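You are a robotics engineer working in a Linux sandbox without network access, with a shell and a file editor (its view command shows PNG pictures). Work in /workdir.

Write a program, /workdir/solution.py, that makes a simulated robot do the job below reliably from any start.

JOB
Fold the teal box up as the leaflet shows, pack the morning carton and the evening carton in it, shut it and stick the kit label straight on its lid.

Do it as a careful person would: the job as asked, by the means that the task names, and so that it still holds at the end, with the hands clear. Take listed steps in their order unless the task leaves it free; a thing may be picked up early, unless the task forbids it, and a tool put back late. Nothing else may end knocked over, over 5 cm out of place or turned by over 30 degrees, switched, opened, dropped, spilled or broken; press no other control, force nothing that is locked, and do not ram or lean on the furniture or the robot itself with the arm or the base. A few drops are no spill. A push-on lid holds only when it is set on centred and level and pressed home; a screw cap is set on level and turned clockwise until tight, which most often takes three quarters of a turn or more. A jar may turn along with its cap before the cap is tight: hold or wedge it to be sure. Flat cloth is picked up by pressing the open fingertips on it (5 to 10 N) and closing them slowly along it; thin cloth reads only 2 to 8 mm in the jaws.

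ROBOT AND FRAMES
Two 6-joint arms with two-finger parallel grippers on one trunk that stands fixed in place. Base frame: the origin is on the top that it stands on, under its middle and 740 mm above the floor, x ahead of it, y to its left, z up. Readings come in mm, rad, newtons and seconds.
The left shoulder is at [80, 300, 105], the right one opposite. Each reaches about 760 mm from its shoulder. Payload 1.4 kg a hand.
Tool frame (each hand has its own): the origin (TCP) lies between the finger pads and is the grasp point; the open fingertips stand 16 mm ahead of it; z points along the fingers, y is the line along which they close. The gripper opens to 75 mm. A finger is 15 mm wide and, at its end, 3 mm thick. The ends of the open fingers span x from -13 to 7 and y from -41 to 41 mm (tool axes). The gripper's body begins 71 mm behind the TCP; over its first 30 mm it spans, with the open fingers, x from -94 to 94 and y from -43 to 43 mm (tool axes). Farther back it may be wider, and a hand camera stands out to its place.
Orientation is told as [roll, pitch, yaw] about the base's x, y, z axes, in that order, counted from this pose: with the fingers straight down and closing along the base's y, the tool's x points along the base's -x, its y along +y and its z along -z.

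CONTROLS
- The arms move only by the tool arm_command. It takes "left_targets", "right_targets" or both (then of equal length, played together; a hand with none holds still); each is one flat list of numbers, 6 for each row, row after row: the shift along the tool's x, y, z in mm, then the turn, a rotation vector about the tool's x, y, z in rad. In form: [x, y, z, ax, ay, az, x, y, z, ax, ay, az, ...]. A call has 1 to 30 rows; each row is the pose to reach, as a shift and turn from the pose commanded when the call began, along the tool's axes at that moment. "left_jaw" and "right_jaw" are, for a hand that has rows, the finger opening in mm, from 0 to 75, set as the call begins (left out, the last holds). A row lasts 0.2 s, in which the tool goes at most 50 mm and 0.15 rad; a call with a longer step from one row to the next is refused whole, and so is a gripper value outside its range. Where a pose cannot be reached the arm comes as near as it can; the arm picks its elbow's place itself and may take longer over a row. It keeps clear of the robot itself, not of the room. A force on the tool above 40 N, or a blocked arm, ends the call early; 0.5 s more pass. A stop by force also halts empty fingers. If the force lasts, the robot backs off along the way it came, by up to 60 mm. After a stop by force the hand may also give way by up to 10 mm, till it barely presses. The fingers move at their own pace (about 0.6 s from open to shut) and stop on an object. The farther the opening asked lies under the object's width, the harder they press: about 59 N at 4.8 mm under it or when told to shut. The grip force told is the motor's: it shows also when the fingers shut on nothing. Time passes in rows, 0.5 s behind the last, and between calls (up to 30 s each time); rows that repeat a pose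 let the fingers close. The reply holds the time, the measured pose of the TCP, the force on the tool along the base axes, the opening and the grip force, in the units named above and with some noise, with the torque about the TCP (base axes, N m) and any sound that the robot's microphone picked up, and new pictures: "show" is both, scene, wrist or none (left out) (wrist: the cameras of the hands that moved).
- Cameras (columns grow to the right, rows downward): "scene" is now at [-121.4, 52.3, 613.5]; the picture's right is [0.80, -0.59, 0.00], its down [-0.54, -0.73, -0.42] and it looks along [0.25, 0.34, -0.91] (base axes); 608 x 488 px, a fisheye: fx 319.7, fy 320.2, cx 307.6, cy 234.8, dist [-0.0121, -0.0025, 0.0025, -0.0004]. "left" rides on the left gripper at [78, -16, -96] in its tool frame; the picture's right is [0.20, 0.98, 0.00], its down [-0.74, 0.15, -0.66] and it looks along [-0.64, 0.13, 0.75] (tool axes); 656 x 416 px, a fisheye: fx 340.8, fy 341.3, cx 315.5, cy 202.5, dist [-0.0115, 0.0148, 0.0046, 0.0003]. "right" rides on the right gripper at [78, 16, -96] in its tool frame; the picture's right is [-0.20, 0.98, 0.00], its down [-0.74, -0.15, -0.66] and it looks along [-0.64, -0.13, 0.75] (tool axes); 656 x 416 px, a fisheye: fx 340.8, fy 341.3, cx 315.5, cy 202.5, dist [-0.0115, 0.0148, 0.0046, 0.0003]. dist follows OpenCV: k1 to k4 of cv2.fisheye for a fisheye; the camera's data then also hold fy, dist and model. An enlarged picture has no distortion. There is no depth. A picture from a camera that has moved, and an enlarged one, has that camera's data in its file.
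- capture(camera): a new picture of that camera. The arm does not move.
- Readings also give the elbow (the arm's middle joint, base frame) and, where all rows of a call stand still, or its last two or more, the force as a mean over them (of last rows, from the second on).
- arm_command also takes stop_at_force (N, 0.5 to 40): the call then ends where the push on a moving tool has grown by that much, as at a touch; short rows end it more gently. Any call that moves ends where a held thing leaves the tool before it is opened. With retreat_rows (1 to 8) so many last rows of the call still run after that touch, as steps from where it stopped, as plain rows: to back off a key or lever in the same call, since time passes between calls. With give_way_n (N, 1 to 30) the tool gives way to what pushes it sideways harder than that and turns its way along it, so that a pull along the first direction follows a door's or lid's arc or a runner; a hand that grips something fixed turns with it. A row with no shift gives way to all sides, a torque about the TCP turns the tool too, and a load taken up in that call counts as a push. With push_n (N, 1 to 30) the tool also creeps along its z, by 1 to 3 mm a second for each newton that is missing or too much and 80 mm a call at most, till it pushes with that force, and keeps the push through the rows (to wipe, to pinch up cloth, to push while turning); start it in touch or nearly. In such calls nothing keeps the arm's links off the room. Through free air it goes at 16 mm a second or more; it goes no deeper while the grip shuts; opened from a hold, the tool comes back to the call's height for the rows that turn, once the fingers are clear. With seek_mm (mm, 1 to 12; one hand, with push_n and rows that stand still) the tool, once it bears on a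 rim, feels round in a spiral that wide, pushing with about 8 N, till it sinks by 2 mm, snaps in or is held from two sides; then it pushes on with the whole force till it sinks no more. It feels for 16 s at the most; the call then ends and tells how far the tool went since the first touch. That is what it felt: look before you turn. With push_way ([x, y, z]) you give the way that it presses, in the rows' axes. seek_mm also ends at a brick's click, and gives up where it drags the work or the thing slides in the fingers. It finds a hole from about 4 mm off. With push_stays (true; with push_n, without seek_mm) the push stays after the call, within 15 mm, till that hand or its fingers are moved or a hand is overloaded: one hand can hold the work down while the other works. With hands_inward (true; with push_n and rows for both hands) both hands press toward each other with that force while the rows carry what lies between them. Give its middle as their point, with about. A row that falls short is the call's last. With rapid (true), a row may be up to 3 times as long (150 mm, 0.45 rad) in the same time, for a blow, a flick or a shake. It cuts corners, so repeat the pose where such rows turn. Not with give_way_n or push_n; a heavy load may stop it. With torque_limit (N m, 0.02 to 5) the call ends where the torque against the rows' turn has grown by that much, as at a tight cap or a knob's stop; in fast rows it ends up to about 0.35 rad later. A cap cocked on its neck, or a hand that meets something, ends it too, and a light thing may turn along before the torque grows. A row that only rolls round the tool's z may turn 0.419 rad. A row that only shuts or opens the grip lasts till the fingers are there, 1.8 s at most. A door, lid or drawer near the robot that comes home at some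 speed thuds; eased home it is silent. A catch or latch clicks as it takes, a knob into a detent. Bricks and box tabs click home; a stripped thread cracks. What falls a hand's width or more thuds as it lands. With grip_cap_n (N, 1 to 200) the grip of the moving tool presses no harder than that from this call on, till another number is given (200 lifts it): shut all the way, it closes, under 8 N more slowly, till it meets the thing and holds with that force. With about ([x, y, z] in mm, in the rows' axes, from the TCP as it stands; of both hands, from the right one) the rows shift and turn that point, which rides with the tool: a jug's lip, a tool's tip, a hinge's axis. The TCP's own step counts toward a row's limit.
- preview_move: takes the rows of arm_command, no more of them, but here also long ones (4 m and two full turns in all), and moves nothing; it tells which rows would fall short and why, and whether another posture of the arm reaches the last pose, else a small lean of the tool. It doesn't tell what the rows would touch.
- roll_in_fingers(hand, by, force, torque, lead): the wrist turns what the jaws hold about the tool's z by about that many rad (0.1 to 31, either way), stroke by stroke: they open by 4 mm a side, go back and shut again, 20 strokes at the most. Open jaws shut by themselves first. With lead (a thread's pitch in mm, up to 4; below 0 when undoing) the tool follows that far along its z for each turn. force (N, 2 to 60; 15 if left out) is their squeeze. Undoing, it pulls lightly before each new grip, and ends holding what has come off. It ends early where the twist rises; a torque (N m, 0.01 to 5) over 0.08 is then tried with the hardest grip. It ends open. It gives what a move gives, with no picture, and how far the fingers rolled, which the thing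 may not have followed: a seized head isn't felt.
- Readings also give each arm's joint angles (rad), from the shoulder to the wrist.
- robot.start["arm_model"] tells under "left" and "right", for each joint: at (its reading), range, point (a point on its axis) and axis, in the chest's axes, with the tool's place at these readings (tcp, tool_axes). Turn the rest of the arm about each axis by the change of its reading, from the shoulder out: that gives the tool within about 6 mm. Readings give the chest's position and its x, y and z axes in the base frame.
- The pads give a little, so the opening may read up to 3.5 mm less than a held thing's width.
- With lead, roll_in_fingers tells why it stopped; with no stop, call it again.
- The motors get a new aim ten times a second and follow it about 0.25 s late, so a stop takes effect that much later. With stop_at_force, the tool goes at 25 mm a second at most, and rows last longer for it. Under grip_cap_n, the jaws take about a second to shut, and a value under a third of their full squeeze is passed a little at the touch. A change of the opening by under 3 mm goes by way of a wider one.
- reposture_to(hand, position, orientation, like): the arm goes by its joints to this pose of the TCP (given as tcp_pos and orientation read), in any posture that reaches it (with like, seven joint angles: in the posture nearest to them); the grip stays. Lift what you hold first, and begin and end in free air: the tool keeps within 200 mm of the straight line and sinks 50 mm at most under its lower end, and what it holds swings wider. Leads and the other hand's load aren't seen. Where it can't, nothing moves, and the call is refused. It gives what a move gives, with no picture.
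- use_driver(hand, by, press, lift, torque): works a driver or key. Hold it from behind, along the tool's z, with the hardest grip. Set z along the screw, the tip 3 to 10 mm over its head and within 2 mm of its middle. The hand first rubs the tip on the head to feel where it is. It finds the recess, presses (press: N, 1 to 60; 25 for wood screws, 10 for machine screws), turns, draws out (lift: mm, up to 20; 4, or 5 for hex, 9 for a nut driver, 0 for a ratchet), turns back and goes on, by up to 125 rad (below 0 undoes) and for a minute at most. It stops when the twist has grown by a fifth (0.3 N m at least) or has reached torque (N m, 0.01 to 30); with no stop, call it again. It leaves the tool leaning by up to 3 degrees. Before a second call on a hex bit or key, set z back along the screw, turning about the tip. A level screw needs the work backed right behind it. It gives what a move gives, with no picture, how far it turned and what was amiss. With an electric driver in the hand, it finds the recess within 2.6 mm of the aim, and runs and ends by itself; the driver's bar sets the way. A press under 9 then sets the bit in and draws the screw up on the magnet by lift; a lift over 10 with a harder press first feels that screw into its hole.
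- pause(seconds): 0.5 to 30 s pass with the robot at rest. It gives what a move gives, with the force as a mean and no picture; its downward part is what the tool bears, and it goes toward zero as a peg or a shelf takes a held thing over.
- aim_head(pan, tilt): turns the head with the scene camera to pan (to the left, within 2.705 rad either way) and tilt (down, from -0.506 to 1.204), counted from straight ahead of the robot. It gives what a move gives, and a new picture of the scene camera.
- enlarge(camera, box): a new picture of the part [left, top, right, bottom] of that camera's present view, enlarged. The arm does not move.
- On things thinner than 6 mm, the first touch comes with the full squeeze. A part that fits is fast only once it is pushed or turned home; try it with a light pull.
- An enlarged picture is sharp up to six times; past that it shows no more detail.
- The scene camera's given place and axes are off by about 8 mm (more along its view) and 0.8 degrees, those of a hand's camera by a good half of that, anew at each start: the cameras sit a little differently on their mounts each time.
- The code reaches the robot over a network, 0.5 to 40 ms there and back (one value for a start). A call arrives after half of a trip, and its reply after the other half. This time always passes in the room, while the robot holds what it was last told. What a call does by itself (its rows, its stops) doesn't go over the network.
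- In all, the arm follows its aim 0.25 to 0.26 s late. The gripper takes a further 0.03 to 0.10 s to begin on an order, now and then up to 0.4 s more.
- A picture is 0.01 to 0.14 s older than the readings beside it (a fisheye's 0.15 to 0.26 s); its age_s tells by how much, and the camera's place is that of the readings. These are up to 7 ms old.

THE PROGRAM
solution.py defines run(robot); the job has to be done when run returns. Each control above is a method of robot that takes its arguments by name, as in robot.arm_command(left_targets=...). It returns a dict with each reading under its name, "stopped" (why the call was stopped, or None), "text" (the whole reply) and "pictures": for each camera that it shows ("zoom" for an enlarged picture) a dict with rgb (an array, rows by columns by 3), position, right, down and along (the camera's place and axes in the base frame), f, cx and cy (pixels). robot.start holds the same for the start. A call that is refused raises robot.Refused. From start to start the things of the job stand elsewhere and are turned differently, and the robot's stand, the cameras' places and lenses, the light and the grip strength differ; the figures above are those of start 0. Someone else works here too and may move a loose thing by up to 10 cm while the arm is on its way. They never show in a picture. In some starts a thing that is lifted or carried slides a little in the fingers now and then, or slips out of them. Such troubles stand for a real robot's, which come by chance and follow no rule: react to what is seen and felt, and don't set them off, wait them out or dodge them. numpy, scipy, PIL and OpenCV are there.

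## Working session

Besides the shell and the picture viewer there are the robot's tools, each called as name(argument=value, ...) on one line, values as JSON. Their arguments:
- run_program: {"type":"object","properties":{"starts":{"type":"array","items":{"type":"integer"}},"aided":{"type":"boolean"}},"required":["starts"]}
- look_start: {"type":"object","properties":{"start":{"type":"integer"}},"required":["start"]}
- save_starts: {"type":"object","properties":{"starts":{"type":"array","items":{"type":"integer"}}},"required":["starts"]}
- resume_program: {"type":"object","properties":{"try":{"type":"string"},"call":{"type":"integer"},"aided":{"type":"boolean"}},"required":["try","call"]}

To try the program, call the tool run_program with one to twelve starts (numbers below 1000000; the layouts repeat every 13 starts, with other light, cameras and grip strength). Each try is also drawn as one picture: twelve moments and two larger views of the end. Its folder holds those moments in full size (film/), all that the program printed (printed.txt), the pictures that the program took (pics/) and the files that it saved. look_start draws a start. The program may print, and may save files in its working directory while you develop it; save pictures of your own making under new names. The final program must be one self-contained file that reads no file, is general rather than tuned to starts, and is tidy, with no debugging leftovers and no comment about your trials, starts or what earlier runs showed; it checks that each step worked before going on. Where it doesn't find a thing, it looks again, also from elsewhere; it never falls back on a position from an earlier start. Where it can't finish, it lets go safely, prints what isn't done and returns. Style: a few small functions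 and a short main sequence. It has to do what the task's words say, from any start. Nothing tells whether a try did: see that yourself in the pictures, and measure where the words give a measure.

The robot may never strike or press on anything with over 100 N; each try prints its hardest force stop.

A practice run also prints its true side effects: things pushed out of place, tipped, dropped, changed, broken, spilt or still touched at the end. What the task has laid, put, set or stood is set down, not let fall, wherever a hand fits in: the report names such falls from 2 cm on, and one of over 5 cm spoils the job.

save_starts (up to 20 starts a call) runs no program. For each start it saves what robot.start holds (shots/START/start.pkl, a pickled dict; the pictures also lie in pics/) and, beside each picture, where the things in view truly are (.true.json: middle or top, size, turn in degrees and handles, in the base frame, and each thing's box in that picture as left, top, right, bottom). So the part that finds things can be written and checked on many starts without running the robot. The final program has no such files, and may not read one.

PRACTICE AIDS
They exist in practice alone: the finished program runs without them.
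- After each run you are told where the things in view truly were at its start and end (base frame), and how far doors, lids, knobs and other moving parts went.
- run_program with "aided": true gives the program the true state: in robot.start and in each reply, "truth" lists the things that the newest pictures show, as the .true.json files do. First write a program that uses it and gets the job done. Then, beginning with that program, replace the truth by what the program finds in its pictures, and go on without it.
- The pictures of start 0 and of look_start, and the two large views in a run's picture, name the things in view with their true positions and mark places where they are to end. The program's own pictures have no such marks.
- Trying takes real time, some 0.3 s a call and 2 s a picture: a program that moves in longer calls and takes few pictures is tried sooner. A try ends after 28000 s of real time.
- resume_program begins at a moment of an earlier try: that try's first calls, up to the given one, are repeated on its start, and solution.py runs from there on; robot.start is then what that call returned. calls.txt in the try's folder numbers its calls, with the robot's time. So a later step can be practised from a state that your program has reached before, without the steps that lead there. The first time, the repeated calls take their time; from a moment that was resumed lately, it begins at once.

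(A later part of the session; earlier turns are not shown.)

```bash
cd /workdir; cat dev/fold.py dev/main.py dev/lab.py dev/e2.py dev/use.sh
```

```text
from lay import *
from lab import zoom, head, thing, tplace, angles  # dev

X, Y, Z = np.eye(3)
OPEN = 75.0


def locate(rig):
    if not rig.fake:
        head(rig)
        rig.box = rig.gauge @ tplace(thing(rig.state))
        rig.folds.update({k: v for k, v in angles(rig.state).items() if abs(v) > 3})
    note(rig, "located", box=True)


def ray(flat, up, angle):
    """The direction of a panel that has turned by so many degrees from flat toward up."""
    return np.cos(np.radians(angle)) * flat + np.sin(np.radians(angle)) * up


def hold(arm, spot, force, stance=(35, 0, 90), brace=(0, 0), height=45):
    """Presses the card onto the table with the shut fingers, braced against the other hand's push."""
    def at(z, push=(0, 0, 0)):
        return arm.at((*spot, z), stance, CORNER, push)

    arm.travel(at(height), jaw=1)
    arm.move(at(20), at(12), at(7), at(CARD), at(CARD, -force * Z), at(CARD, (*brace, -force)))
    note(arm.rig, "hold", arm, point=CORNER)  # dev


def poke(arm, hinge, flat, length, stance, finger, lift, push, top):
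    """Bends a panel up from the table: one open finger presses against its cut edge and takes it along by friction."""
    point = (CORNER[0], finger * OPEN / 2, CORNER[2])

    def at(angle, shifted=(0, 0, 0), force=(0, 0, 0)):
        return arm.at(hinge + length * ray(flat, Z, angle) + shifted, stance, point, force)

    def lifting(angle, share=1):
        force = lift * min(1, angle / 10) * ray(flat, Z, angle + 90) - push * ray(flat, Z, angle)
        return at(angle, bitten, share * force)

    arm.travel(at(0, 7 * flat + 40 * Z), jaw=OPEN)
    for _ in range(3):
        arm.move(*[at(0, 7 * flat + z * Z) for z in (20, 10, 5, 2)], at(0, 7 * flat, -Z), at(0, 4 * flat, -Z - flat),
                 at(0, flat, -Z - 2 * flat), at(0, force=-1.5 * Z - push * flat), rest=1)
        bitten = arm.where(point, true_pose(arm.hand, arm.errors, arm.q)) - hinge - length * flat
        note(arm.rig, "bite", arm, point=point)  # dev
        arm.move(*[lifting(angle) for angle in np.r_[0:6:1.5, 6:top + 1:3]])
        stuck = np.dot(arm.felt, arm.push) > 0.6 * np.dot(arm.push, arm.push)
        note(arm.rig, f"lifted {stuck}", arm, point=point)  # dev
        arm.move(*[lifting(top * (0.4 + 0.6 * share), share) for share in (0.8, 0.6, 0.4, 0.2, 0)], at(0.4 * top, 9 * flat))
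        if stuck:
            arm.rise(25)
            return 0.6 * (top - 10)
    raise Trouble("the finger slips off the card's edge")


def sweep(arm, panel, along, length, stance, force, top, depth=13, dwell=9):
    """Folds a bent panel over: the shut fingers reach behind its edge and follow its arc, making up for their lag."""
    folds, (_, (dx, dy), distance, _) = arm.rig.folds, PANELS[panel]
    flat, start, lag = np.array([abs(dx), dy, 0]), folds.get(panel, 0), np.zeros(3)
    hinge = distance * flat + along * (X if dy else Y) + CARD / 2 * Z

    def at(angle, force=0, shifted=(0, 0, 0)):
        upright = max(angle, 90)
        where = hinge + length * ray(flat, Z, angle) - depth * ray(flat, Z, upright) - 4 * ray(flat, Z, upright + 90)
        way = ray(flat, Z, angle + 90) - 1.5 * max(0, np.cos(np.radians(angle))) ** 2 * ray(flat, Z, angle)
        return arm.at(where + shifted, stance(angle), CORNER, force * way)

    arm.travel(at(start, shifted=10 * flat + 35 * Z), jaw=1)
    arm.move(at(start, shifted=10 * flat), at(start), step=12)
    for angles in np.array_split(np.linspace(start + 5, top, 16), 4):
        arm.move(*[at(angle, force * min(1, (angle - start) / 25), lag) for angle in angles], step=12)
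        lag = np.clip(lag + arm.lag(at(angles[-1])), -15, 15)
        folds[panel] = angles[-1]  # dev
        note(arm.rig, f"swept {angles[-1]:.0f} {lag}", arm, point=CORNER)  # dev
    arm.rig.call("pause", seconds=dwell)
    note(arm.rig, "held", arm, point=CORNER)  # dev
    folds[panel] = max(start, 0.58 * top)
    arm.move(*[at(np.interp(share, [0, 1], [folds[panel] - 10, top]), share * force) for share in np.linspace(1, 0, 9)], step=16)
    arm.rise(35)
    note(arm.rig, "released")  # dev


def hinged(point, axis, angle):
    return shift(*point) @ turn(axis, np.radians(angle)) @ shift(*np.negative(point))


def bend_back(rig):
    worker, holder = rig.arms["right"], rig.arms["left"]
    hold(holder, (10, -10), 12, brace=(0, 1))
    hinge = np.array([95, 51.5, 0])
    if carry(rig.box, [0, 197, 0])[0] < rig.edge + 20:
        rig.folds["back"] = poke(worker, hinge, Y, 145.5, (20, -3.5, 90), -1, 1, 4, 27)
    sweep(worker, "back", 95, 145.5, lambda a: (35, -10 + 0.3 * a, 90), 1.1, 85, 18)
    holder.rise(30)
    holder.park()
    locate(rig)


def bend_front(rig):
    """Tips the box onto its back, takes the front wall that then stands in the air and folds it against the table."""
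    arm, back = rig.arms["right"], rig.folds["back"]

    def on_lid(angle, above=0):
        return arm.at((40, 51.5, 5 + above) + 85 * ray(Y, Z, angle), (25, 0, 90), CORNER)

    def on_wall(tilt, slope, above=0, box=rig.box):
        box = box @ hinged((0, 51.5, 0), "x", -tilt) @ hinged((0, -51.5, 1.5), "x", tilt + 90 - slope)
        return arm.at((30, -51.5, 34 + above), (30, 0, 90), CORNER, box=box)

    arm.travel(on_lid(back, 30), jaw=1)
    arm.move(*[on_lid(angle) for angle in np.linspace(back + 10, 12, 10)], step=12)
    note(rig, "tipped", arm)  # dev
    arm.move(on_lid(12, 130), on_wall(back, back + 17, 50), jaw=60)
    zoom(rig)  # dev
    arm.move(on_wall(back, back + 17), step=12)
    arm.move(on_wall(back, back + 17), jaw=0, rest=5, grip_cap_n=30)
    note(rig, "pinched", arm)  # dev
    zoom(rig)  # dev
    arm.move(*[on_wall(share * back, 100 + share * (back - 83)) for share in np.linspace(1, 0, 14)], rest=1)
    note(rig, "lowered", arm)  # dev
    zoom(rig)  # dev
    arm.move(on_wall(0, 75))
    arm.move(on_wall(0, 75), jaw=40, rest=2)
    arm.move(on_wall(0, 75, 50))
    rig.folds["front"] = 54
    locate(rig)


def raise_back(rig):
    worker, holder = rig.arms["right"], rig.arms["left"]
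    hold(holder, (120, 0), 13, (40, 0, 0), height=30)
    sweep(worker, "back", 100, 144, lambda a: (38, 8, 90), 1.3, 142, 20)
    holder.rise(40)
    locate(rig)


def raise_front(rig):
    worker, holder = rig.arms["right"], rig.arms["left"]
    hold(holder, (40, 12), 12, (35, 12, 90), (0, -1))
    sweep(worker, "front", 45, 58.8, lambda a: (35, 15 - 0.1 * a, 90), 3.8, 162)
    holder.rise(70)
    locate(rig)


def on_front(arm, slope=91, above=0, lifted=0, force=0):
    box = shift(z=lifted) @ arm.rig.box @ hinged((0, -51.5, 1.5), "x", 90 - slope)
    return arm.at((62, -51.5, 32 + above), (33, 0, 90), CORNER, -force * Z, box)


def grip_front(arm):
    """Takes the front wall between the fingers, sets it upright and presses it onto the table."""
    slope = min(arm.rig.folds["front"] + 10, 90)
    arm.travel(on_front(arm, slope, 50), jaw=50)
    arm.move(on_front(arm, slope), step=14)
    arm.move(on_front(arm, slope), jaw=0, rest=5, grip_cap_n=40)
    if arm.rig.folds["front"] < 60:
        arm.move(on_front(arm, 100, force=6))
        arm.rig.call("pause", seconds=8)
        note(arm.rig, "held", arm, point=CORNER)  # dev
    arm.move(on_front(arm), on_front(arm, force=8))
    arm.rig.folds["front"] = 90
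    note(arm.rig, "gripped", arm, point=CORNER)  # dev


def fold_ear(arm, wall, stance, top=150):
    s, lag = PANELS[wall][1][1], np.zeros(3)
    hinge = np.array([85, s * 51.5, 34])
    leaning = hinged((0, s * 51.5, 1.5), "x", s * (arm.rig.folds[wall] - 90))

    def at(angle, force=0, shifted=(0, 0, 0)):
        way = ray(X, -s * Y, angle + 90)
        return arm.at(carry(leaning, hinge + 34 * ray(X, -s * Y, angle) - 8 * way) + shifted, stance(angle), TIP, force * way)

    arm.travel(at(-18, shifted=30 * X + 25 * Z), jaw=1)
    arm.move(at(-18, shifted=25 * X), at(-18), step=14)
    for angles in np.array_split(np.linspace(0, top, 12), 3):
        arm.move(*[at(angle, 1.3, lag) for angle in angles])
        lag = np.clip(lag + arm.lag(at(angles[-1])), -8, 8)
        arm.rig.folds[f"{arm.hand} {wall} ear"] = angles[-1]  # dev
        note(arm.rig, f"ear {angles[-1]:.0f}", arm)  # dev
    arm.rig.call("pause", seconds=5)
    arm.rig.folds[f"{arm.hand} {wall} ear"] = 88
    arm.move(*[at(angle) for angle in (130, 110, 90, 70)], at(70, shifted=25 * X + 35 * Z))
    note(arm.rig, "released")  # dev


def ears(rig):
    worker, holder = rig.arms["right"], rig.arms["left"]
    worker.park()
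    grip_front(holder)
    locate(rig)
    fold_ear(worker, "front", lambda a: (21, 0, 90))
    fold_ear(worker, "back", lambda a: (42, 30, np.interp(a, [70, 130], [0, 80])), 158)


def roll_side(arm, holder):
    """Raises the outer side wall, rolls the inner one over it and pinches the two together till the tab clicks home."""
    def rising(angle, force=0, shifted=(0, 0, 0)):
        where = (88.2, -18, 1.5) + 104 * ray(X, Z, angle) + shifted
        return arm.at(where, (np.interp(angle, [20, 90], [42, 10]), angle / 3.5, (angle - 96) / 4), TIP, force * ray(X, Z, angle + 90))

    def rolling(angle, force=0, jaw=0):
        where = (85, -8, 60) + 40 * ray(X, Z, angle) - 5 * ray(X, Z, angle + 90)
        return arm.at(where, (np.interp(angle, [90, 200], [10, 0]), 28, 0), (0.5, jaw / 2, 16), force * ray(X, Z, angle + 90))

    rig, side = arm.rig, arm.hand
    arm.travel(rising(10, shifted=32 * X + 50 * Z), jaw=1)
    holder.move(on_front(holder), on_front(holder, 72), on_front(holder, 72, lifted=55), step=12)
    arm.move(rising(10, shifted=32 * X), rising(10), step=14)
    note(rig, "under", arm)  # dev
    zoom(rig, (arm.side * 80, 0, 30), 70)  # dev
    rig.together(lambda a: [rising(20, 0.7)] if a is arm else [on_front(holder, 72), on_front(holder, 72, force=5)], step=9)
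    note(rig, "down", arm, holder)  # dev
    for angles in ((30, 40), (50, 60), (70, 80)):
        arm.move(*[rising(angle, 0.9) for angle in angles])
        rig.folds[side + " outer"] = min(angles[-1], 90)  # dev
        note(rig, f"rising {angles[-1]}", arm)  # dev
    holder.move(on_front(holder, force=8))
    note(rig, "upright", arm, holder)  # dev
    arm.move(rising(88, 1), rising(96, 1.5))
    note(rig, "risen", arm)  # dev
    zoom(rig, (arm.side * 80, 0, 30), 70)  # dev
    arm.move(rolling(110, 2), rolling(125, 2, 25), rolling(135, 2, 50), rolling(145, 2, 70), jaw=70)
    note(rig, "opened", arm, point=(0.5, 35, 16))  # dev
    for angles in ((155, 170, 185, 200), (215, 225, 235), (245, 255, 262)):
        arm.move(*[rolling(angle, 2.2, 70) for angle in angles])
        rig.folds[side + " top"] = rig.folds[side + " inner"] = angles[-1] / 2 - 45  # dev
        note(rig, f"rolling {angles[-1]}", arm, point=(0.5, 35, 16))  # dev
    for jaw in (55, 40, 25):
        arm.move(rolling(262, 2.2, jaw), jaw=jaw)
    note(rig, "closing", arm)  # dev
    arm.move(arm.at((84.8, -8, 20), (0, 28, 0)), jaw=0, rest=5, grip_cap_n=25)
    note(rig, "pinched", arm, holder)  # dev
    rig.call("pause", seconds=5)
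    note(rig, "waited", arm)  # dev
    arm.move(arm.at((84.8, -8, 20), (0, 28, 0)), jaw=0, rest=5, grip_cap_n=200)
    note(rig, "hard", arm)  # dev
    arm.move(arm.at((84.8, -8, 20), (0, 28, 0), push=-12 * Z), rest=5)
    note(rig, "down", arm)  # dev
    arm.move(arm.at((84.8, -8, 20), (0, 28, 0)))
    arm.move(arm.at((84.8, -8, 20), (0, 28, 0)), jaw=40, rest=2)
    note(rig, "opened", arm)  # dev
    arm.rise(60)


def side1(rig):
    worker, holder = rig.arms["right"], rig.arms["left"]
    locate(rig)
    sweep(worker, "back", 110, 139, lambda a: (38, 8, 90), 0.5, 96, 20, 0.5)
    rig.folds['back'] = 78
    roll_side(worker, holder)
    worker.park()
    zoom(rig, (80, 0, 30), 50)  # dev
    holder.move(on_front(holder))
    holder.move(on_front(holder), jaw=60, rest=2)
    holder.move(on_front(holder, above=50))
    locate(rig)
    zoom(rig, (80, 0, 30), 50)  # dev
from fold import *
from lab import *
import lay
def cal(rig):
    survey(rig);B=rig.box
    if rig.fake:
        if not os.environ.get('LAY'): rig.box=working_place(rig);return
        Arm.look=lambda a:None;lay.sight_blank=lay.sight_fingertips=lambda *a:None;lay.fit_errors=lambda s,t,B:({h:ERROR_MEAN for h in SIDE},B,0)
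    calibrate(rig);rig.gauge=rig.box@inverse(B)
def run(robot,upto=None):
    staged(robot,[('cal',cal),('lay',lay_out),('back',bend_back),('front1',bend_front),('back2',raise_back),('ears',ears),('side1',side1),('end',lambda r:0)],upto)
"""development helpers"""
import pickle, os, re, numpy as np
from rig import *
from rig0 import Rec
np.set_printoptions(precision=1,suppress=True,linewidth=200)
LONG={'front wall':'front','back wall':'back','tuck flap':'tuck','outer wall':'outer','wall top':'top','inner wall':'inner','lid wing':'wing'}
def pname(n):
    n=n.replace('teal box ','')
    for a,b in LONG.items(): n=n.replace(a,b)
    return n
def short(n): return n if n in ('lid','tuck') else n[0].upper() if ' ' not in n else n[0]+''.join(w[0] for w in n.split()[1:]).upper()
def angles(r): return {pname(t['name']):t['now'] for t in r.get('truth',[]) if 'now' in t and t['name'].startswith('teal')}
def thing(r,name='teal box'): return ([t for t in r.get('truth',[]) if t['name']==name]+[None])[0]
def tplace(t): return place(*t['centre'][:2],np.radians(t['yaw']))
def tline(r):
    b=thing(r)
    return (f"box{[int(v) for v in b['centre']]}{b['yaw']:.0f}/{b['tilt']} ".replace(', ',',') if b else '')+' '.join(f'{short(k)}{v:.0f}' for k,v in sorted(angles(r).items()) if abs(v)>1.5)
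def fmt(v): return '('+' '.join(f'{x:.1f}' for x in v)+')'
NO=lambda:int(re.search(r'start(\d+)',os.getcwd()).group(1))
def note(rig,tag,*arms,point=TIP,box=False):
    o=''
    for a in arms:
        m=np.array([a.side,1,1]);I=inverse(rig.box);w=a.where(point)
        o+=f'{a.hand[0]}:{fmt(w)} e{fmt(w-m*carry(I@a.goal,m[[1,0,2]]*point))} F{fmt(m*(I[:3,:3]@a.felt))} w{a.width:.1f} '
    if box: o+=f'B{fmt(place_of(rig.box)*[1,1,57.3])} '+' '.join(f'{short(k)}{v:.0f}' for k,v in sorted(rig.folds.items()))+' |'
    print(f'[{rig.robot.n}]',tag,o,tline(rig.state),*rig.robot.__dict__.pop('heard',[]),file=rig.out,flush=True)
    if hasattr(rig.robot,'report'): rig.robot.report(tag)
EDGE=[350,305,320,320,0,315,0,300,315,322,367,0,320]
def survey(rig):
    import json
    no=NO()%13;T={t['name']:t for t in json.load(open(f'/workdir/shots/{no}/pics/000_scene.true.json'))['things']}
    LAB={4:(243,-424,-94),11:(185,-477,-90)};MORE={6:{},9:{}}
    lab=tplace(T['kit label']) if 'kit label' in T else place(*LAB[no][:2],np.radians(LAB[no][2]))
    rig.things={'feeder':lab@shift(y=40),**{n:tplace(T[n+' carton']) for n in ('morning','evening') if n+' carton' in T}}
    rig.edge,rig.wall_ahead,rig.wall_behind=(EDGE[no],2000,-135) if EDGE[no] else (600,405,-2000)
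    if rig.box is None:
        rig.box=tplace(T['teal box'])
        for a in rig.arms.values(): a.park()
    if not rig.fake:
        head(rig);rig.box=getattr(rig,'gauge',np.eye(4))@tplace(thing(rig.state))
    note(rig,'survey',box=True)
def head(rig): rig.scene=View(rig.call('aim_head',pan=float(np.arctan2(rig.box[1,3],400)),tilt=1.05)['pictures']['scene'])
def zoom(rig,p=(0,0,30),half=90):
    if rig.fake: return
    u,v=rig.scene.pixels(carry(rig.box,p));u=np.clip(u,half,608-half);v=np.clip(v,half,488-half)
    return View(rig.robot.enlarge(camera='scene',box=[int(u-half),int(v-half),int(u+half),int(v+half)])['pictures']['zoom'])
class Lab(Rig):
    def __init__(s,robot):
        s.fake=hasattr(type(robot),'report')
        super().__init__(robot if s.fake else Rec(robot)); s.out=open('out.txt','w');s.stage=0
        if s.fake: robot.rig=s
        if robot.start['clock']>0.5:
            d=pickle.load(open(f'/workdir/dev/saves/{NO()}_{robot.start["clock"]:.1f}.pkl','rb'));s.robot.n=d.pop('n')
            for h,a in d.pop('arms').items(): s.arms[h].__dict__.update(a);s.arms[h].hear(robot.start)
            s.__dict__.update(d)
    def save(s,name):
        if s.fake: return
        d={k:v for k,v in s.__dict__.items() if k not in ('robot','state','arms','out')};d['n']=s.robot.n
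        d['arms']={h:{k:v for k,v in a.__dict__.items() if k!='rig'} for h,a in s.arms.items()}
        pickle.dump(d,open(f'{s.state["clock"]:.1f}.save','wb'));print(f'=== call {s.robot.n} t={s.state["clock"]} next: {name}',file=s.out,flush=True)
def staged(robot,stages,upto=None):
    rig=Lab(robot);names=[n for n,_ in stages];first=names.index(rig.stage) if rig.stage else 0
    if rig.fake: stages=[s for s in stages if s[0] not in os.environ.get('SKIP','').split(',')]
    for name,f in stages[first:]:
        rig.stage=name;rig.save(name)
        if name==upto: break
        try: f(rig)
        except Exception as e:
            if rig.fake: raise
            import traceback;print('FAILED',repr(e)[:200],[f'{t.name}:{t.lineno}' for t in traceback.extract_tb(e.__traceback__)[1:]],file=rig.out,flush=True);note(rig,'then',*rig.arms.values());break
    return rig
from fold import *
from lab import *
def test(rig):
    arm,holder=rig.arms['right'],rig.arms['left']
    def rising(angle, force=0, shifted=(0, 0, 0)):
        where = (88.2, -18, 1.5) + 104 * ray(X, Z, angle) + shifted
        return arm.at(where, (np.interp(angle, [20, 90], [42, 10]), angle / 3.5, (angle - 96) / 4), TIP, force * ray(X, Z, angle + 90))
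    def rolling(angle, force=0, jaw=0):
        where = (85, -12, 60) + 40 * ray(X, Z, angle) - 5 * ray(X, Z, angle + 90)
        return arm.at(where, (np.interp(angle, [90, 200], [10, 0]), 30, 0), (0.5, jaw / 2, 16), force * ray(X, Z, angle + 90))
    arm.travel(rising(10, shifted=32 * X + 50 * Z), jaw=1)
    holder.move(on_front(holder), on_front(holder, 72), on_front(holder, 72, lifted=55), step=12)
    arm.move(rising(10, shifted=32 * X), rising(10), step=14)
    rig.together(lambda a: [rising(20, 0.7)] if a is arm else [on_front(holder, 72), on_front(holder, 72, force=5)], step=9)
    arm.move(*[rising(angle, 0.9) for angle in range(30,95,10)])
    holder.move(on_front(holder, force=8),rest=15)
    arm.move(*[rising(angle) for angle in range(80,35,-10)],rising(40,shifted=30*X+30*Z));note(rig,'raised')
    rig.folds['right outer']=50
    locate(rig)
    sweep(arm, "back", 110, 139, lambda a: (38, 8, 90), 0.5, 96, 20, 0.5)
    arm.travel(rising(40,shifted=30*X+30*Z))
    arm.move(*[rising(angle, 0.7) for angle in range(40,95,10)]);note(rig,'risen')
    arm.move(rolling(110, 2), rolling(125, 2, 25), rolling(135, 2, 50), rolling(145, 2, 70),*[rolling(a,2.2,70) for a in (155,170,185,200)], jaw=70);note(rig,'200')
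    arm.move(*[rolling(a,2.2,70) for a in (215,225,235,245,255,262)]);note(rig,'262')
    for jaw in (55, 40, 25): arm.move(rolling(262, 2.2, jaw), jaw=jaw)
    P=arm.at((84.8, -12, 24), (0, 30, 0))
    for i in range(6):
        arm.move(P,jaw=0,rest=6,grip_cap_n=200);note(rig,'hard',arm)
        arm.move(P,jaw=24,rest=2);note(rig,'eased',arm)
    arm.move(P,jaw=40,rest=2);arm.rise(60);arm.park();locate(rig);zoom(rig,(80,0,30),50)
def run(robot,upto=None): staged(robot,[('side1',test),('end',0)],upto)
#!/bin/sh
# use.sh MOD [UPTO]: points solution.py at dev/MOD.py and gathers the saved stages
printf 'import sys; sys.path.insert(0,"/workdir/dev")\nimport %s\ndef run(robot): %s.run(robot,"%s")\n' $1 $1 $2 > /workdir/solution.py
for f in /workdir/runs/*/*.save; do [ -f $f ] && cp -u $f /workdir/dev/saves/$(echo $f | sed 's/.*start\([0-9]*\)[^/]*\/\(.*\).save/\1_\2.pkl/'); done; true
```

```bash
cd /workdir; cat dev/kin.py dev/cal.py dev/see.py
```

```text
import numpy as np
from scipy.spatial.transform import Rotation

SIDE = {"left": 1.0, "right": -1.0}
DOWN = np.diag([-1.0, 1.0, -1.0])
UPPER_ARM, FOREARM, FOREARM_BEND = 264.0, np.hypot(245.0, 60.0), np.arctan2(60.0, 245.0)
WRIST, HAND, CRANK = 74.0, 166.3, 44.0
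LOW = np.array([-2.0, -1.536, 0.6, -1.536, 0.035, -2.059])
HIGH = np.array([1.85, 2.059, 3.054, 1.536, 3.107, 2.059])


def turn(axis, angle):
    c, s = np.cos(angle), np.sin(angle)
    i, j = {"x": (1, 2), "y": (2, 0), "z": (0, 1)}[axis]
    T = np.eye(4)
    T[i, i], T[i, j], T[j, i], T[j, j] = c, -s, s, c
    return T


def shift(x=0.0, y=0.0, z=0.0):
    T = np.eye(4)
    T[:3, 3] = x, y, z
    return T


def frame(R, p):
    T = np.eye(4)
    T[:3, :3], T[:3, 3] = R, p
    return T


def inverse(T):
    return frame(T[:3, :3].T, -T[:3, :3].T @ T[:3, 3])


def carry(T, points):
    return np.asarray(points, float) @ T[:3, :3].T + T[:3, 3]


def unit(v):
    v = np.asarray(v, float)
    return v / np.linalg.norm(v, axis=-1, keepdims=True)


def to_row(T):
    return np.r_[T[:3, 3], Rotation.from_matrix(T[:3, :3]).as_rotvec()]


def from_row(row):
    return frame(Rotation.from_rotvec(row[3:6]).as_matrix(), row[:3])


def links(hand, q):
    """Frames of shoulder, elbow, wrist, hand root and tool at the joint angles q."""
    s = SIDE[hand]
    shoulder = shift(60, 300 * s, 105) @ turn("z", -s * q[0]) @ shift(20) @ turn("y", q[1])
    elbow = shoulder @ shift(z=UPPER_ARM) @ turn("y", q[2] - np.pi / 2)
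    wrist = elbow @ shift(245, 0, 60) @ turn("y", q[3])
    root = wrist @ shift(WRIST) @ turn("z", s * (q[4] - np.pi / 2))
    tool = root @ turn("x", -s * q[5]) @ shift(HAND, 0, -CRANK) @ turn("y", np.pi / 2)
    return shoulder, elbow, wrist, root, tool


def forward(hand, q):
    return links(hand, q)[-1]


def joints(hand, T):
    """Joint angles that put the tool at T, whether or not they lie within their ranges."""
    s = SIDE[hand]
    root = carry(T, [-CRANK, 0, -HAND]) - [60, 300 * s, 105]
    heading = np.arctan2(root[1], root[0])
    R = turn("z", -heading)[:3, :3] @ T[:3, :3]
    swing, pitch = np.arcsin(np.clip(R[1, 2], -1, 1)), np.arctan2(-R[2, 2], R[0, 2])
    out = np.hypot(root[0], root[1]) - 20 - WRIST * np.cos(pitch)
    up = root[2] + WRIST * np.sin(pitch)
    bend = np.arccos(np.clip((out**2 + up**2 - UPPER_ARM**2 - FOREARM**2) / (2 * UPPER_ARM * FOREARM), -1, 1))
    lean = np.arctan2(out, up) - np.arctan2(FOREARM * np.sin(bend), UPPER_ARM + FOREARM * np.cos(bend))
    elbow = bend + FOREARM_BEND
    x = ((turn("y", pitch) @ turn("z", swing))[:3, :3].T @ R)[:, 0]
    return np.array([-s * heading, lean, elbow, pitch - lean - elbow + np.pi / 2, np.pi / 2 + s * swing, -s * np.arctan2(x[1], -x[2])])


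def margin(hand, T):
    q = joints(hand, T)
    return min((q - LOW).min(), (HIGH - q).min())


def rpy_pose(p, rpy):
    return frame(Rotation.from_euler("xyz", rpy).as_matrix() @ DOWN, p)


def pose_rpy(T):
    return Rotation.from_matrix(T[:3, :3] @ DOWN).as_euler("xyz")


def aim(p, z, x):
    """Pose at p with the fingers along z and the camera's side as near to x as may be."""
    z = unit(z)
    y = unit(np.cross(z, x))
    return frame(np.c_[np.cross(y, z), y, z], p)


def between(A, B, step=20.0, swing=0.1, least=1):
    """Poses on the straight way from A (left out) to B."""
    row = to_row(inverse(A) @ B)
    n = int(np.ceil(max(np.linalg.norm(row[:3]) / step, np.linalg.norm(row[3:]) / swing, least, 1)))
    return [A @ from_row(row * (i + 1) / n) for i in range(n)]


def jacobian(hand, q, point):
    """How a point that rides with the tool moves and how the tool turns with each joint."""
    s = SIDE[hand]
    shoulder, elbow, wrist, root, _ = links(hand, q)
    axes = np.array([[0, 0, -s], shoulder[:3, 1], elbow[:3, 1], wrist[:3, 1], s * root[:3, 2], -s * root[:3, 0]])
    pivots = np.array([[60, 300 * s, 0]] + [F[:3, 3] for F in (shoulder, elbow, wrist, root, root)])
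    return np.c_[np.cross(axes, point - pivots), axes].T
from see import *

# Joint zeros, flex of joints 2 to 5 under gravity, pose of the arm's foot, pose of the camera on its mount.
ERROR_MEAN = np.array([0] * 6 + [0.0015, 0.001, 0.01, 0.02] + [0] * 12, float)
ERROR_SPREAD = np.array([0.025] * 6 + [0.001, 0.001, 0.005, 0.008] + [3, 3, 3, 0.02, 0.02, 1e-6] + [4, 4, 7] + [0.006] * 3)


def mount(hand):
    s = SIDE[hand]
    return aim([78.3, -16.3 * s, -96.8], [-0.642, 0.134 * s, 0.755], [0.204 * s, 0.979, 0])


def gravity_torques(hand, q):
    """Rough load of the arm's own weight on joints 2 to 5, in N m."""
    frames = links(hand, q)
    centres = [carry(F, c) for F, c in zip(frames, ([0, 0, 132], [122, 0, 54], [55, 0, 0], [5, 0, 0], [-40, 0, -90]))]
    masses = np.array([1.5, 1.0, 0.47, 0.4, 0.7])
    torques = []
    for i, F in enumerate(frames[:4]):
        lever, axis = masses[i:] @ (centres[i:] - F[:3, 3]), F[:3, 1] if i < 3 else SIDE[hand] * F[:3, 2]
        torques.append(9.81e-3 * (lever[0] * axis[1] - lever[1] * axis[0]))
    return np.array(torques)


def true_pose(hand, errors, q, torques=None):
    torques = gravity_torques(hand, q) if torques is None else torques
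    foot = shift(60, 300 * SIDE[hand], 64)
    bent = q + errors[:6] + np.r_[0, errors[6:10] * torques, 0]
    return foot @ from_row(errors[10:16]) @ inverse(foot) @ forward(hand, bent)


def fit_errors(sights, tips, blank):
    """Errors of both arms and the blank's place that explain what the hands saw, and what is left unexplained.

    sights: (hand, joints, camera pose in the blank's frame, weights); tips: (hand, view, fingertip pixels)
    """
    loads, n = [gravity_torques(hand, q) for hand, q, *_ in sights], len(ERROR_MEAN)

    def unpack(v):
        errors = {hand: ERROR_MEAN + ERROR_SPREAD * v[i * n:(i + 1) * n] for i, hand in enumerate(SIDE)}
        return errors, blank @ place(*v[2 * n:] * [30, 30, 0.1])

    def misses(v):
        errors, B = unpack(v)
        mounts = {hand: mount(hand) @ from_row(errors[hand][16:]) for hand in SIDE}
        out = [v]
        for (hand, q, seen, weights), load in zip(sights, loads):
            camera = true_pose(hand, errors[hand], q, load) @ mounts[hand]
            out.append(weights @ to_row(inverse(B @ seen) @ camera) / 0.3)
        for hand, view, pixels in tips:
            out.append((view.pixels(TIP_MARKS, mounts[hand]) - pixels).ravel() / 0.7)
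        return np.concatenate(out)

    fit = least_squares(misses, np.zeros(2 * n + 3), method="lm", ftol=1e-3)
    return *unpack(fit.x), fit.fun[len(fit.x):].std()
import cv2
import numpy as np
from scipy.ndimage import map_coordinates
from scipy.optimize import least_squares
from scipy.spatial.transform import Rotation
from box import *


class View:
    """A picture with its lens; points are given in the camera's own frame."""

    def __init__(self, picture):
        self.data, self.rgb = picture, picture["rgb"]
        axes = np.array([picture["right"], picture["down"], picture["along"]]).T
        self.told = frame(Rotation.from_matrix(axes).as_matrix(), picture["position"])
        self.pose = self.told
        r, g, b = cv2.split(self.rgb.astype(np.float32))
        self.teal = cv2.GaussianBlur(np.minimum(g, b + 10) - r, (0, 0), 0.7)
        self.level = np.median(self.teal[self.teal > 25]) if (self.teal > 25).any() else 50.0

    def pixels(self, points, pose=None):
        d = carry(inverse(self.pose if pose is None else pose), points)
        p = self.data
        if p.get("model") == "fisheye":
            r = np.maximum(np.hypot(d[..., 0], d[..., 1]), 1e-9)
            angle = np.arctan2(r, d[..., 2])
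            scale = angle * np.polyval([*p["dist"][::-1], 1], angle**2) / r
        else:
            scale = 1 / np.maximum(d[..., 2], 1e-6)
        return d[..., :2] * scale[..., None] * [p["f"], p.get("fy", p["f"])] + [p["cx"], p["cy"]]

    def plan(self, image, plane, xs, ys):
        """The image as it lies in the xy plane of a frame, rows along ys."""
        X, Y = np.meshgrid(xs, ys)
        uv = self.pixels(carry(plane, np.dstack([X, Y, 0 * X]))).astype(np.float32)
        return cv2.remap(image, uv[..., 0], uv[..., 1], cv2.INTER_LINEAR)


def silhouette(view, camera, folds):
    """Rim points that outline the box for a camera given in the box's frame: panels, points, pixels, outward ways."""
    inside = np.array([carry(inverse(F), camera[:3, 3])[2] > 0 for F in panel_frames(folds).values()])
    points = RIM_POINT + np.outer(inside[RIM_PANEL], [0, 0, CARD])
    uv, ahead = (view.pixels(folded(folds, RIM_PANEL, points + d * RIM_WAY), camera) for d in (0, 0.5))
    covered = np.zeros(view.teal.shape, np.uint8)
    for number in range(len(PANELS)):
        cv2.fillPoly(covered, [np.round(np.clip(uv[RIM_PANEL == number], -9999, 9999)).astype(np.int32)], 1)
    out = unit((ahead - uv + 1e-9) @ [[0, 1], [-1, 0]])
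    cover = [sum(map_coordinates(covered, (uv + s * d * out).T[::-1], order=0, cval=9) for d in (3, 6)) for s in (1, -1)]
    keep = (cover[0] + cover[1] == 2) & (cover[0] != 1) & RIM_WAY.any(1)
    return RIM_PANEL[keep], points[keep], uv[keep], (out * (1.0 - cover[0][:, None]))[keep]


def teal_edges(view, camera, folds, reach):
    """The silhouette's points for which the teal ends within reach: panels, points, found pixels, outward ways."""
    panels, points, uv, out = silhouette(view, camera, folds)
    steps = np.arange(-reach - 3, reach + 3.01, 0.5)
    line = uv[:, None] + steps[None, :, None] * out[:, None]
    teal = map_coordinates(view.teal, [line[..., 1], line[..., 0]], order=1, cval=np.nan)
    drop = np.nan_to_num(teal[:, :-8] - teal[:, 8:], nan=-99) - 0.002 * view.level * np.abs(steps[4:-4])
    k = np.clip(drop.argmax(1), 2, len(steps) - 11)
    window = teal[np.arange(len(k))[:, None], k[:, None] + np.arange(-2, 11)]
    weight = np.clip(-np.diff(window), 0, None) ** 2
    at = steps[k] - 0.75 + 0.5 * (weight @ np.arange(12)) / (weight.sum(1) + 1e-9)
    found = (window[:, 0] - window[:, -1] > 0.5 * view.level) & np.isfinite(at)
    return panels[found], points[found], (uv + at[:, None] * out)[found], out[found]


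def edge_misses(view, camera, folds, edges):
    panels, points, uv, out = edges
    return ((view.pixels(folded(folds, panels, points), camera) - uv) * out).sum(1)


def match_blank(view, guess, span, angles, cell=2.5):
    """Best place of the flat blank's shape in the view within span of a guess, and how well it fits."""
    n, m = int(290 / cell), int(span / cell)
    grid = np.arange(-n - m, n + m + 1) * cell
    seen = view.plan((view.teal > 0.5 * view.level).astype(np.float32), guess @ shift(z=CARD), grid, grid)
    best = (-1.0, guess)
    for angle in angles:
        filled = np.zeros((2 * n + 1, 2 * n + 1), np.float32)
        corners = np.round(carry(turn("z", angle), RIM_POINT)[:, :2] / cell + n).astype(np.int32)
        for number in range(len(PANELS)):
            cv2.fillPoly(filled, [corners[RIM_PANEL == number]], 1)
        rim = filled - cv2.GaussianBlur(filled, (0, 0), 12 / cell)
        _, score, _, (i, j) = cv2.minMaxLoc(cv2.matchTemplate(seen, rim / (rim * filled).sum(), cv2.TM_CCORR))
        if score > best[0]:
            best = (score, guess @ shift((i - m) * cell, (j - m) * cell) @ turn("z", angle))
    return best[1], best[0]


def sight_blank(view, guess):
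    """The camera's pose in the flat blank's frame with a weight matrix for its errors, or None."""
    camera = inverse(match_blank(view, guess, 60, np.radians(np.arange(-8, 9, 2)))[0]) @ view.pose
    for reach in (20, 14, 8, 4, 3):
        edges = teal_edges(view, camera, {}, reach)
        if len(edges[0]) < 50:
            return None

        def misses(row):
            return np.r_[edge_misses(view, camera @ from_row(row), {}, edges), 0.03 * row[:3], 6 * row[3:]]

        fit = least_squares(misses, np.zeros(6), loss="cauchy", f_scale=reach / 6, x_scale=[1] * 3 + [0.004] * 3)
        camera = camera @ from_row(fit.x)
    good = np.abs(fit.fun[:-6]) < 1.0
    if good.sum() < 50 or good.mean() < 0.7:
        return None
    J = np.array([(misses(d) - misses(-d))[:-6][good] / (2 * d.sum()) for d in np.diag([0.1] * 3 + [5e-4] * 3)])
    return camera, np.linalg.cholesky(J @ J.T / good.sum() + 1e-9 * np.eye(6)).T


def fit_box(views, box, folds, loose, reaches=(16, 10, 5, 3)):
    """The box's place and the angles of its loose creases in the views, and how many edge points bear them out."""

    def unpack(v):
        return box @ place(*v[:3] * [15, 15, 0.1]), {**folds, **{n: folds[n] + 8 * d for n, d in zip(loose, v[3:])}}

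    def misses(v):
        B, angles = unpack(v)
        return np.concatenate([v] + [edge_misses(w, inverse(B) @ w.pose, angles, e) for w, e in zip(views, edges)])

    v = np.zeros(3 + len(loose))
    for reach in reaches:
        B, angles = unpack(v)
        edges = [teal_edges(view, inverse(B) @ view.pose, angles, reach) for view in views]
        v = least_squares(misses, v, loss="cauchy", f_scale=reach / 5, ftol=1e-3).x
    return *unpack(v), (np.abs(misses(v)[len(v):]) < 1.5).sum()


TIP_MARKS = np.array([[5.7, 38.3, 15.0], [5.7, -38.3, 15.0]])


def sight_fingertips(views, mount):
    """Pixels of the two open fingertips, which alone stay dark in all of a hand's views."""
    bright, tips = np.sort([view.rgb[..., 1] for view in views], 0)[-2].astype(np.float32), []
    for mark in TIP_MARKS:
        tip, root = views[0].pixels([mark, mark + [-4, 3 * np.sign(mark[1]), -35]], mount)
        u, v = np.round(tip).astype(int)
        patch = cv2.resize(bright[v - 45:v + 75, u - 60:u + 60], None, fx=4, fy=4, interpolation=cv2.INTER_CUBIC)
        dark = patch < (np.percentile(patch, 5) + np.percentile(patch[:100], 30)) / 2
        _, labels, stats, _ = cv2.connectedComponentsWithStats(dark.astype(np.uint8))
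        rows, cols = np.nonzero(labels == 1 + stats[1:, cv2.CC_STAT_AREA].argmax())
        spots = (np.c_[cols, rows] - 1.5) / 4 + [u - 60, v - 45]
        ahead = spots @ unit(tip - root)
        tips.append(spots[ahead > ahead.max() - 1.5].mean(0))
    return np.array(tips)
```

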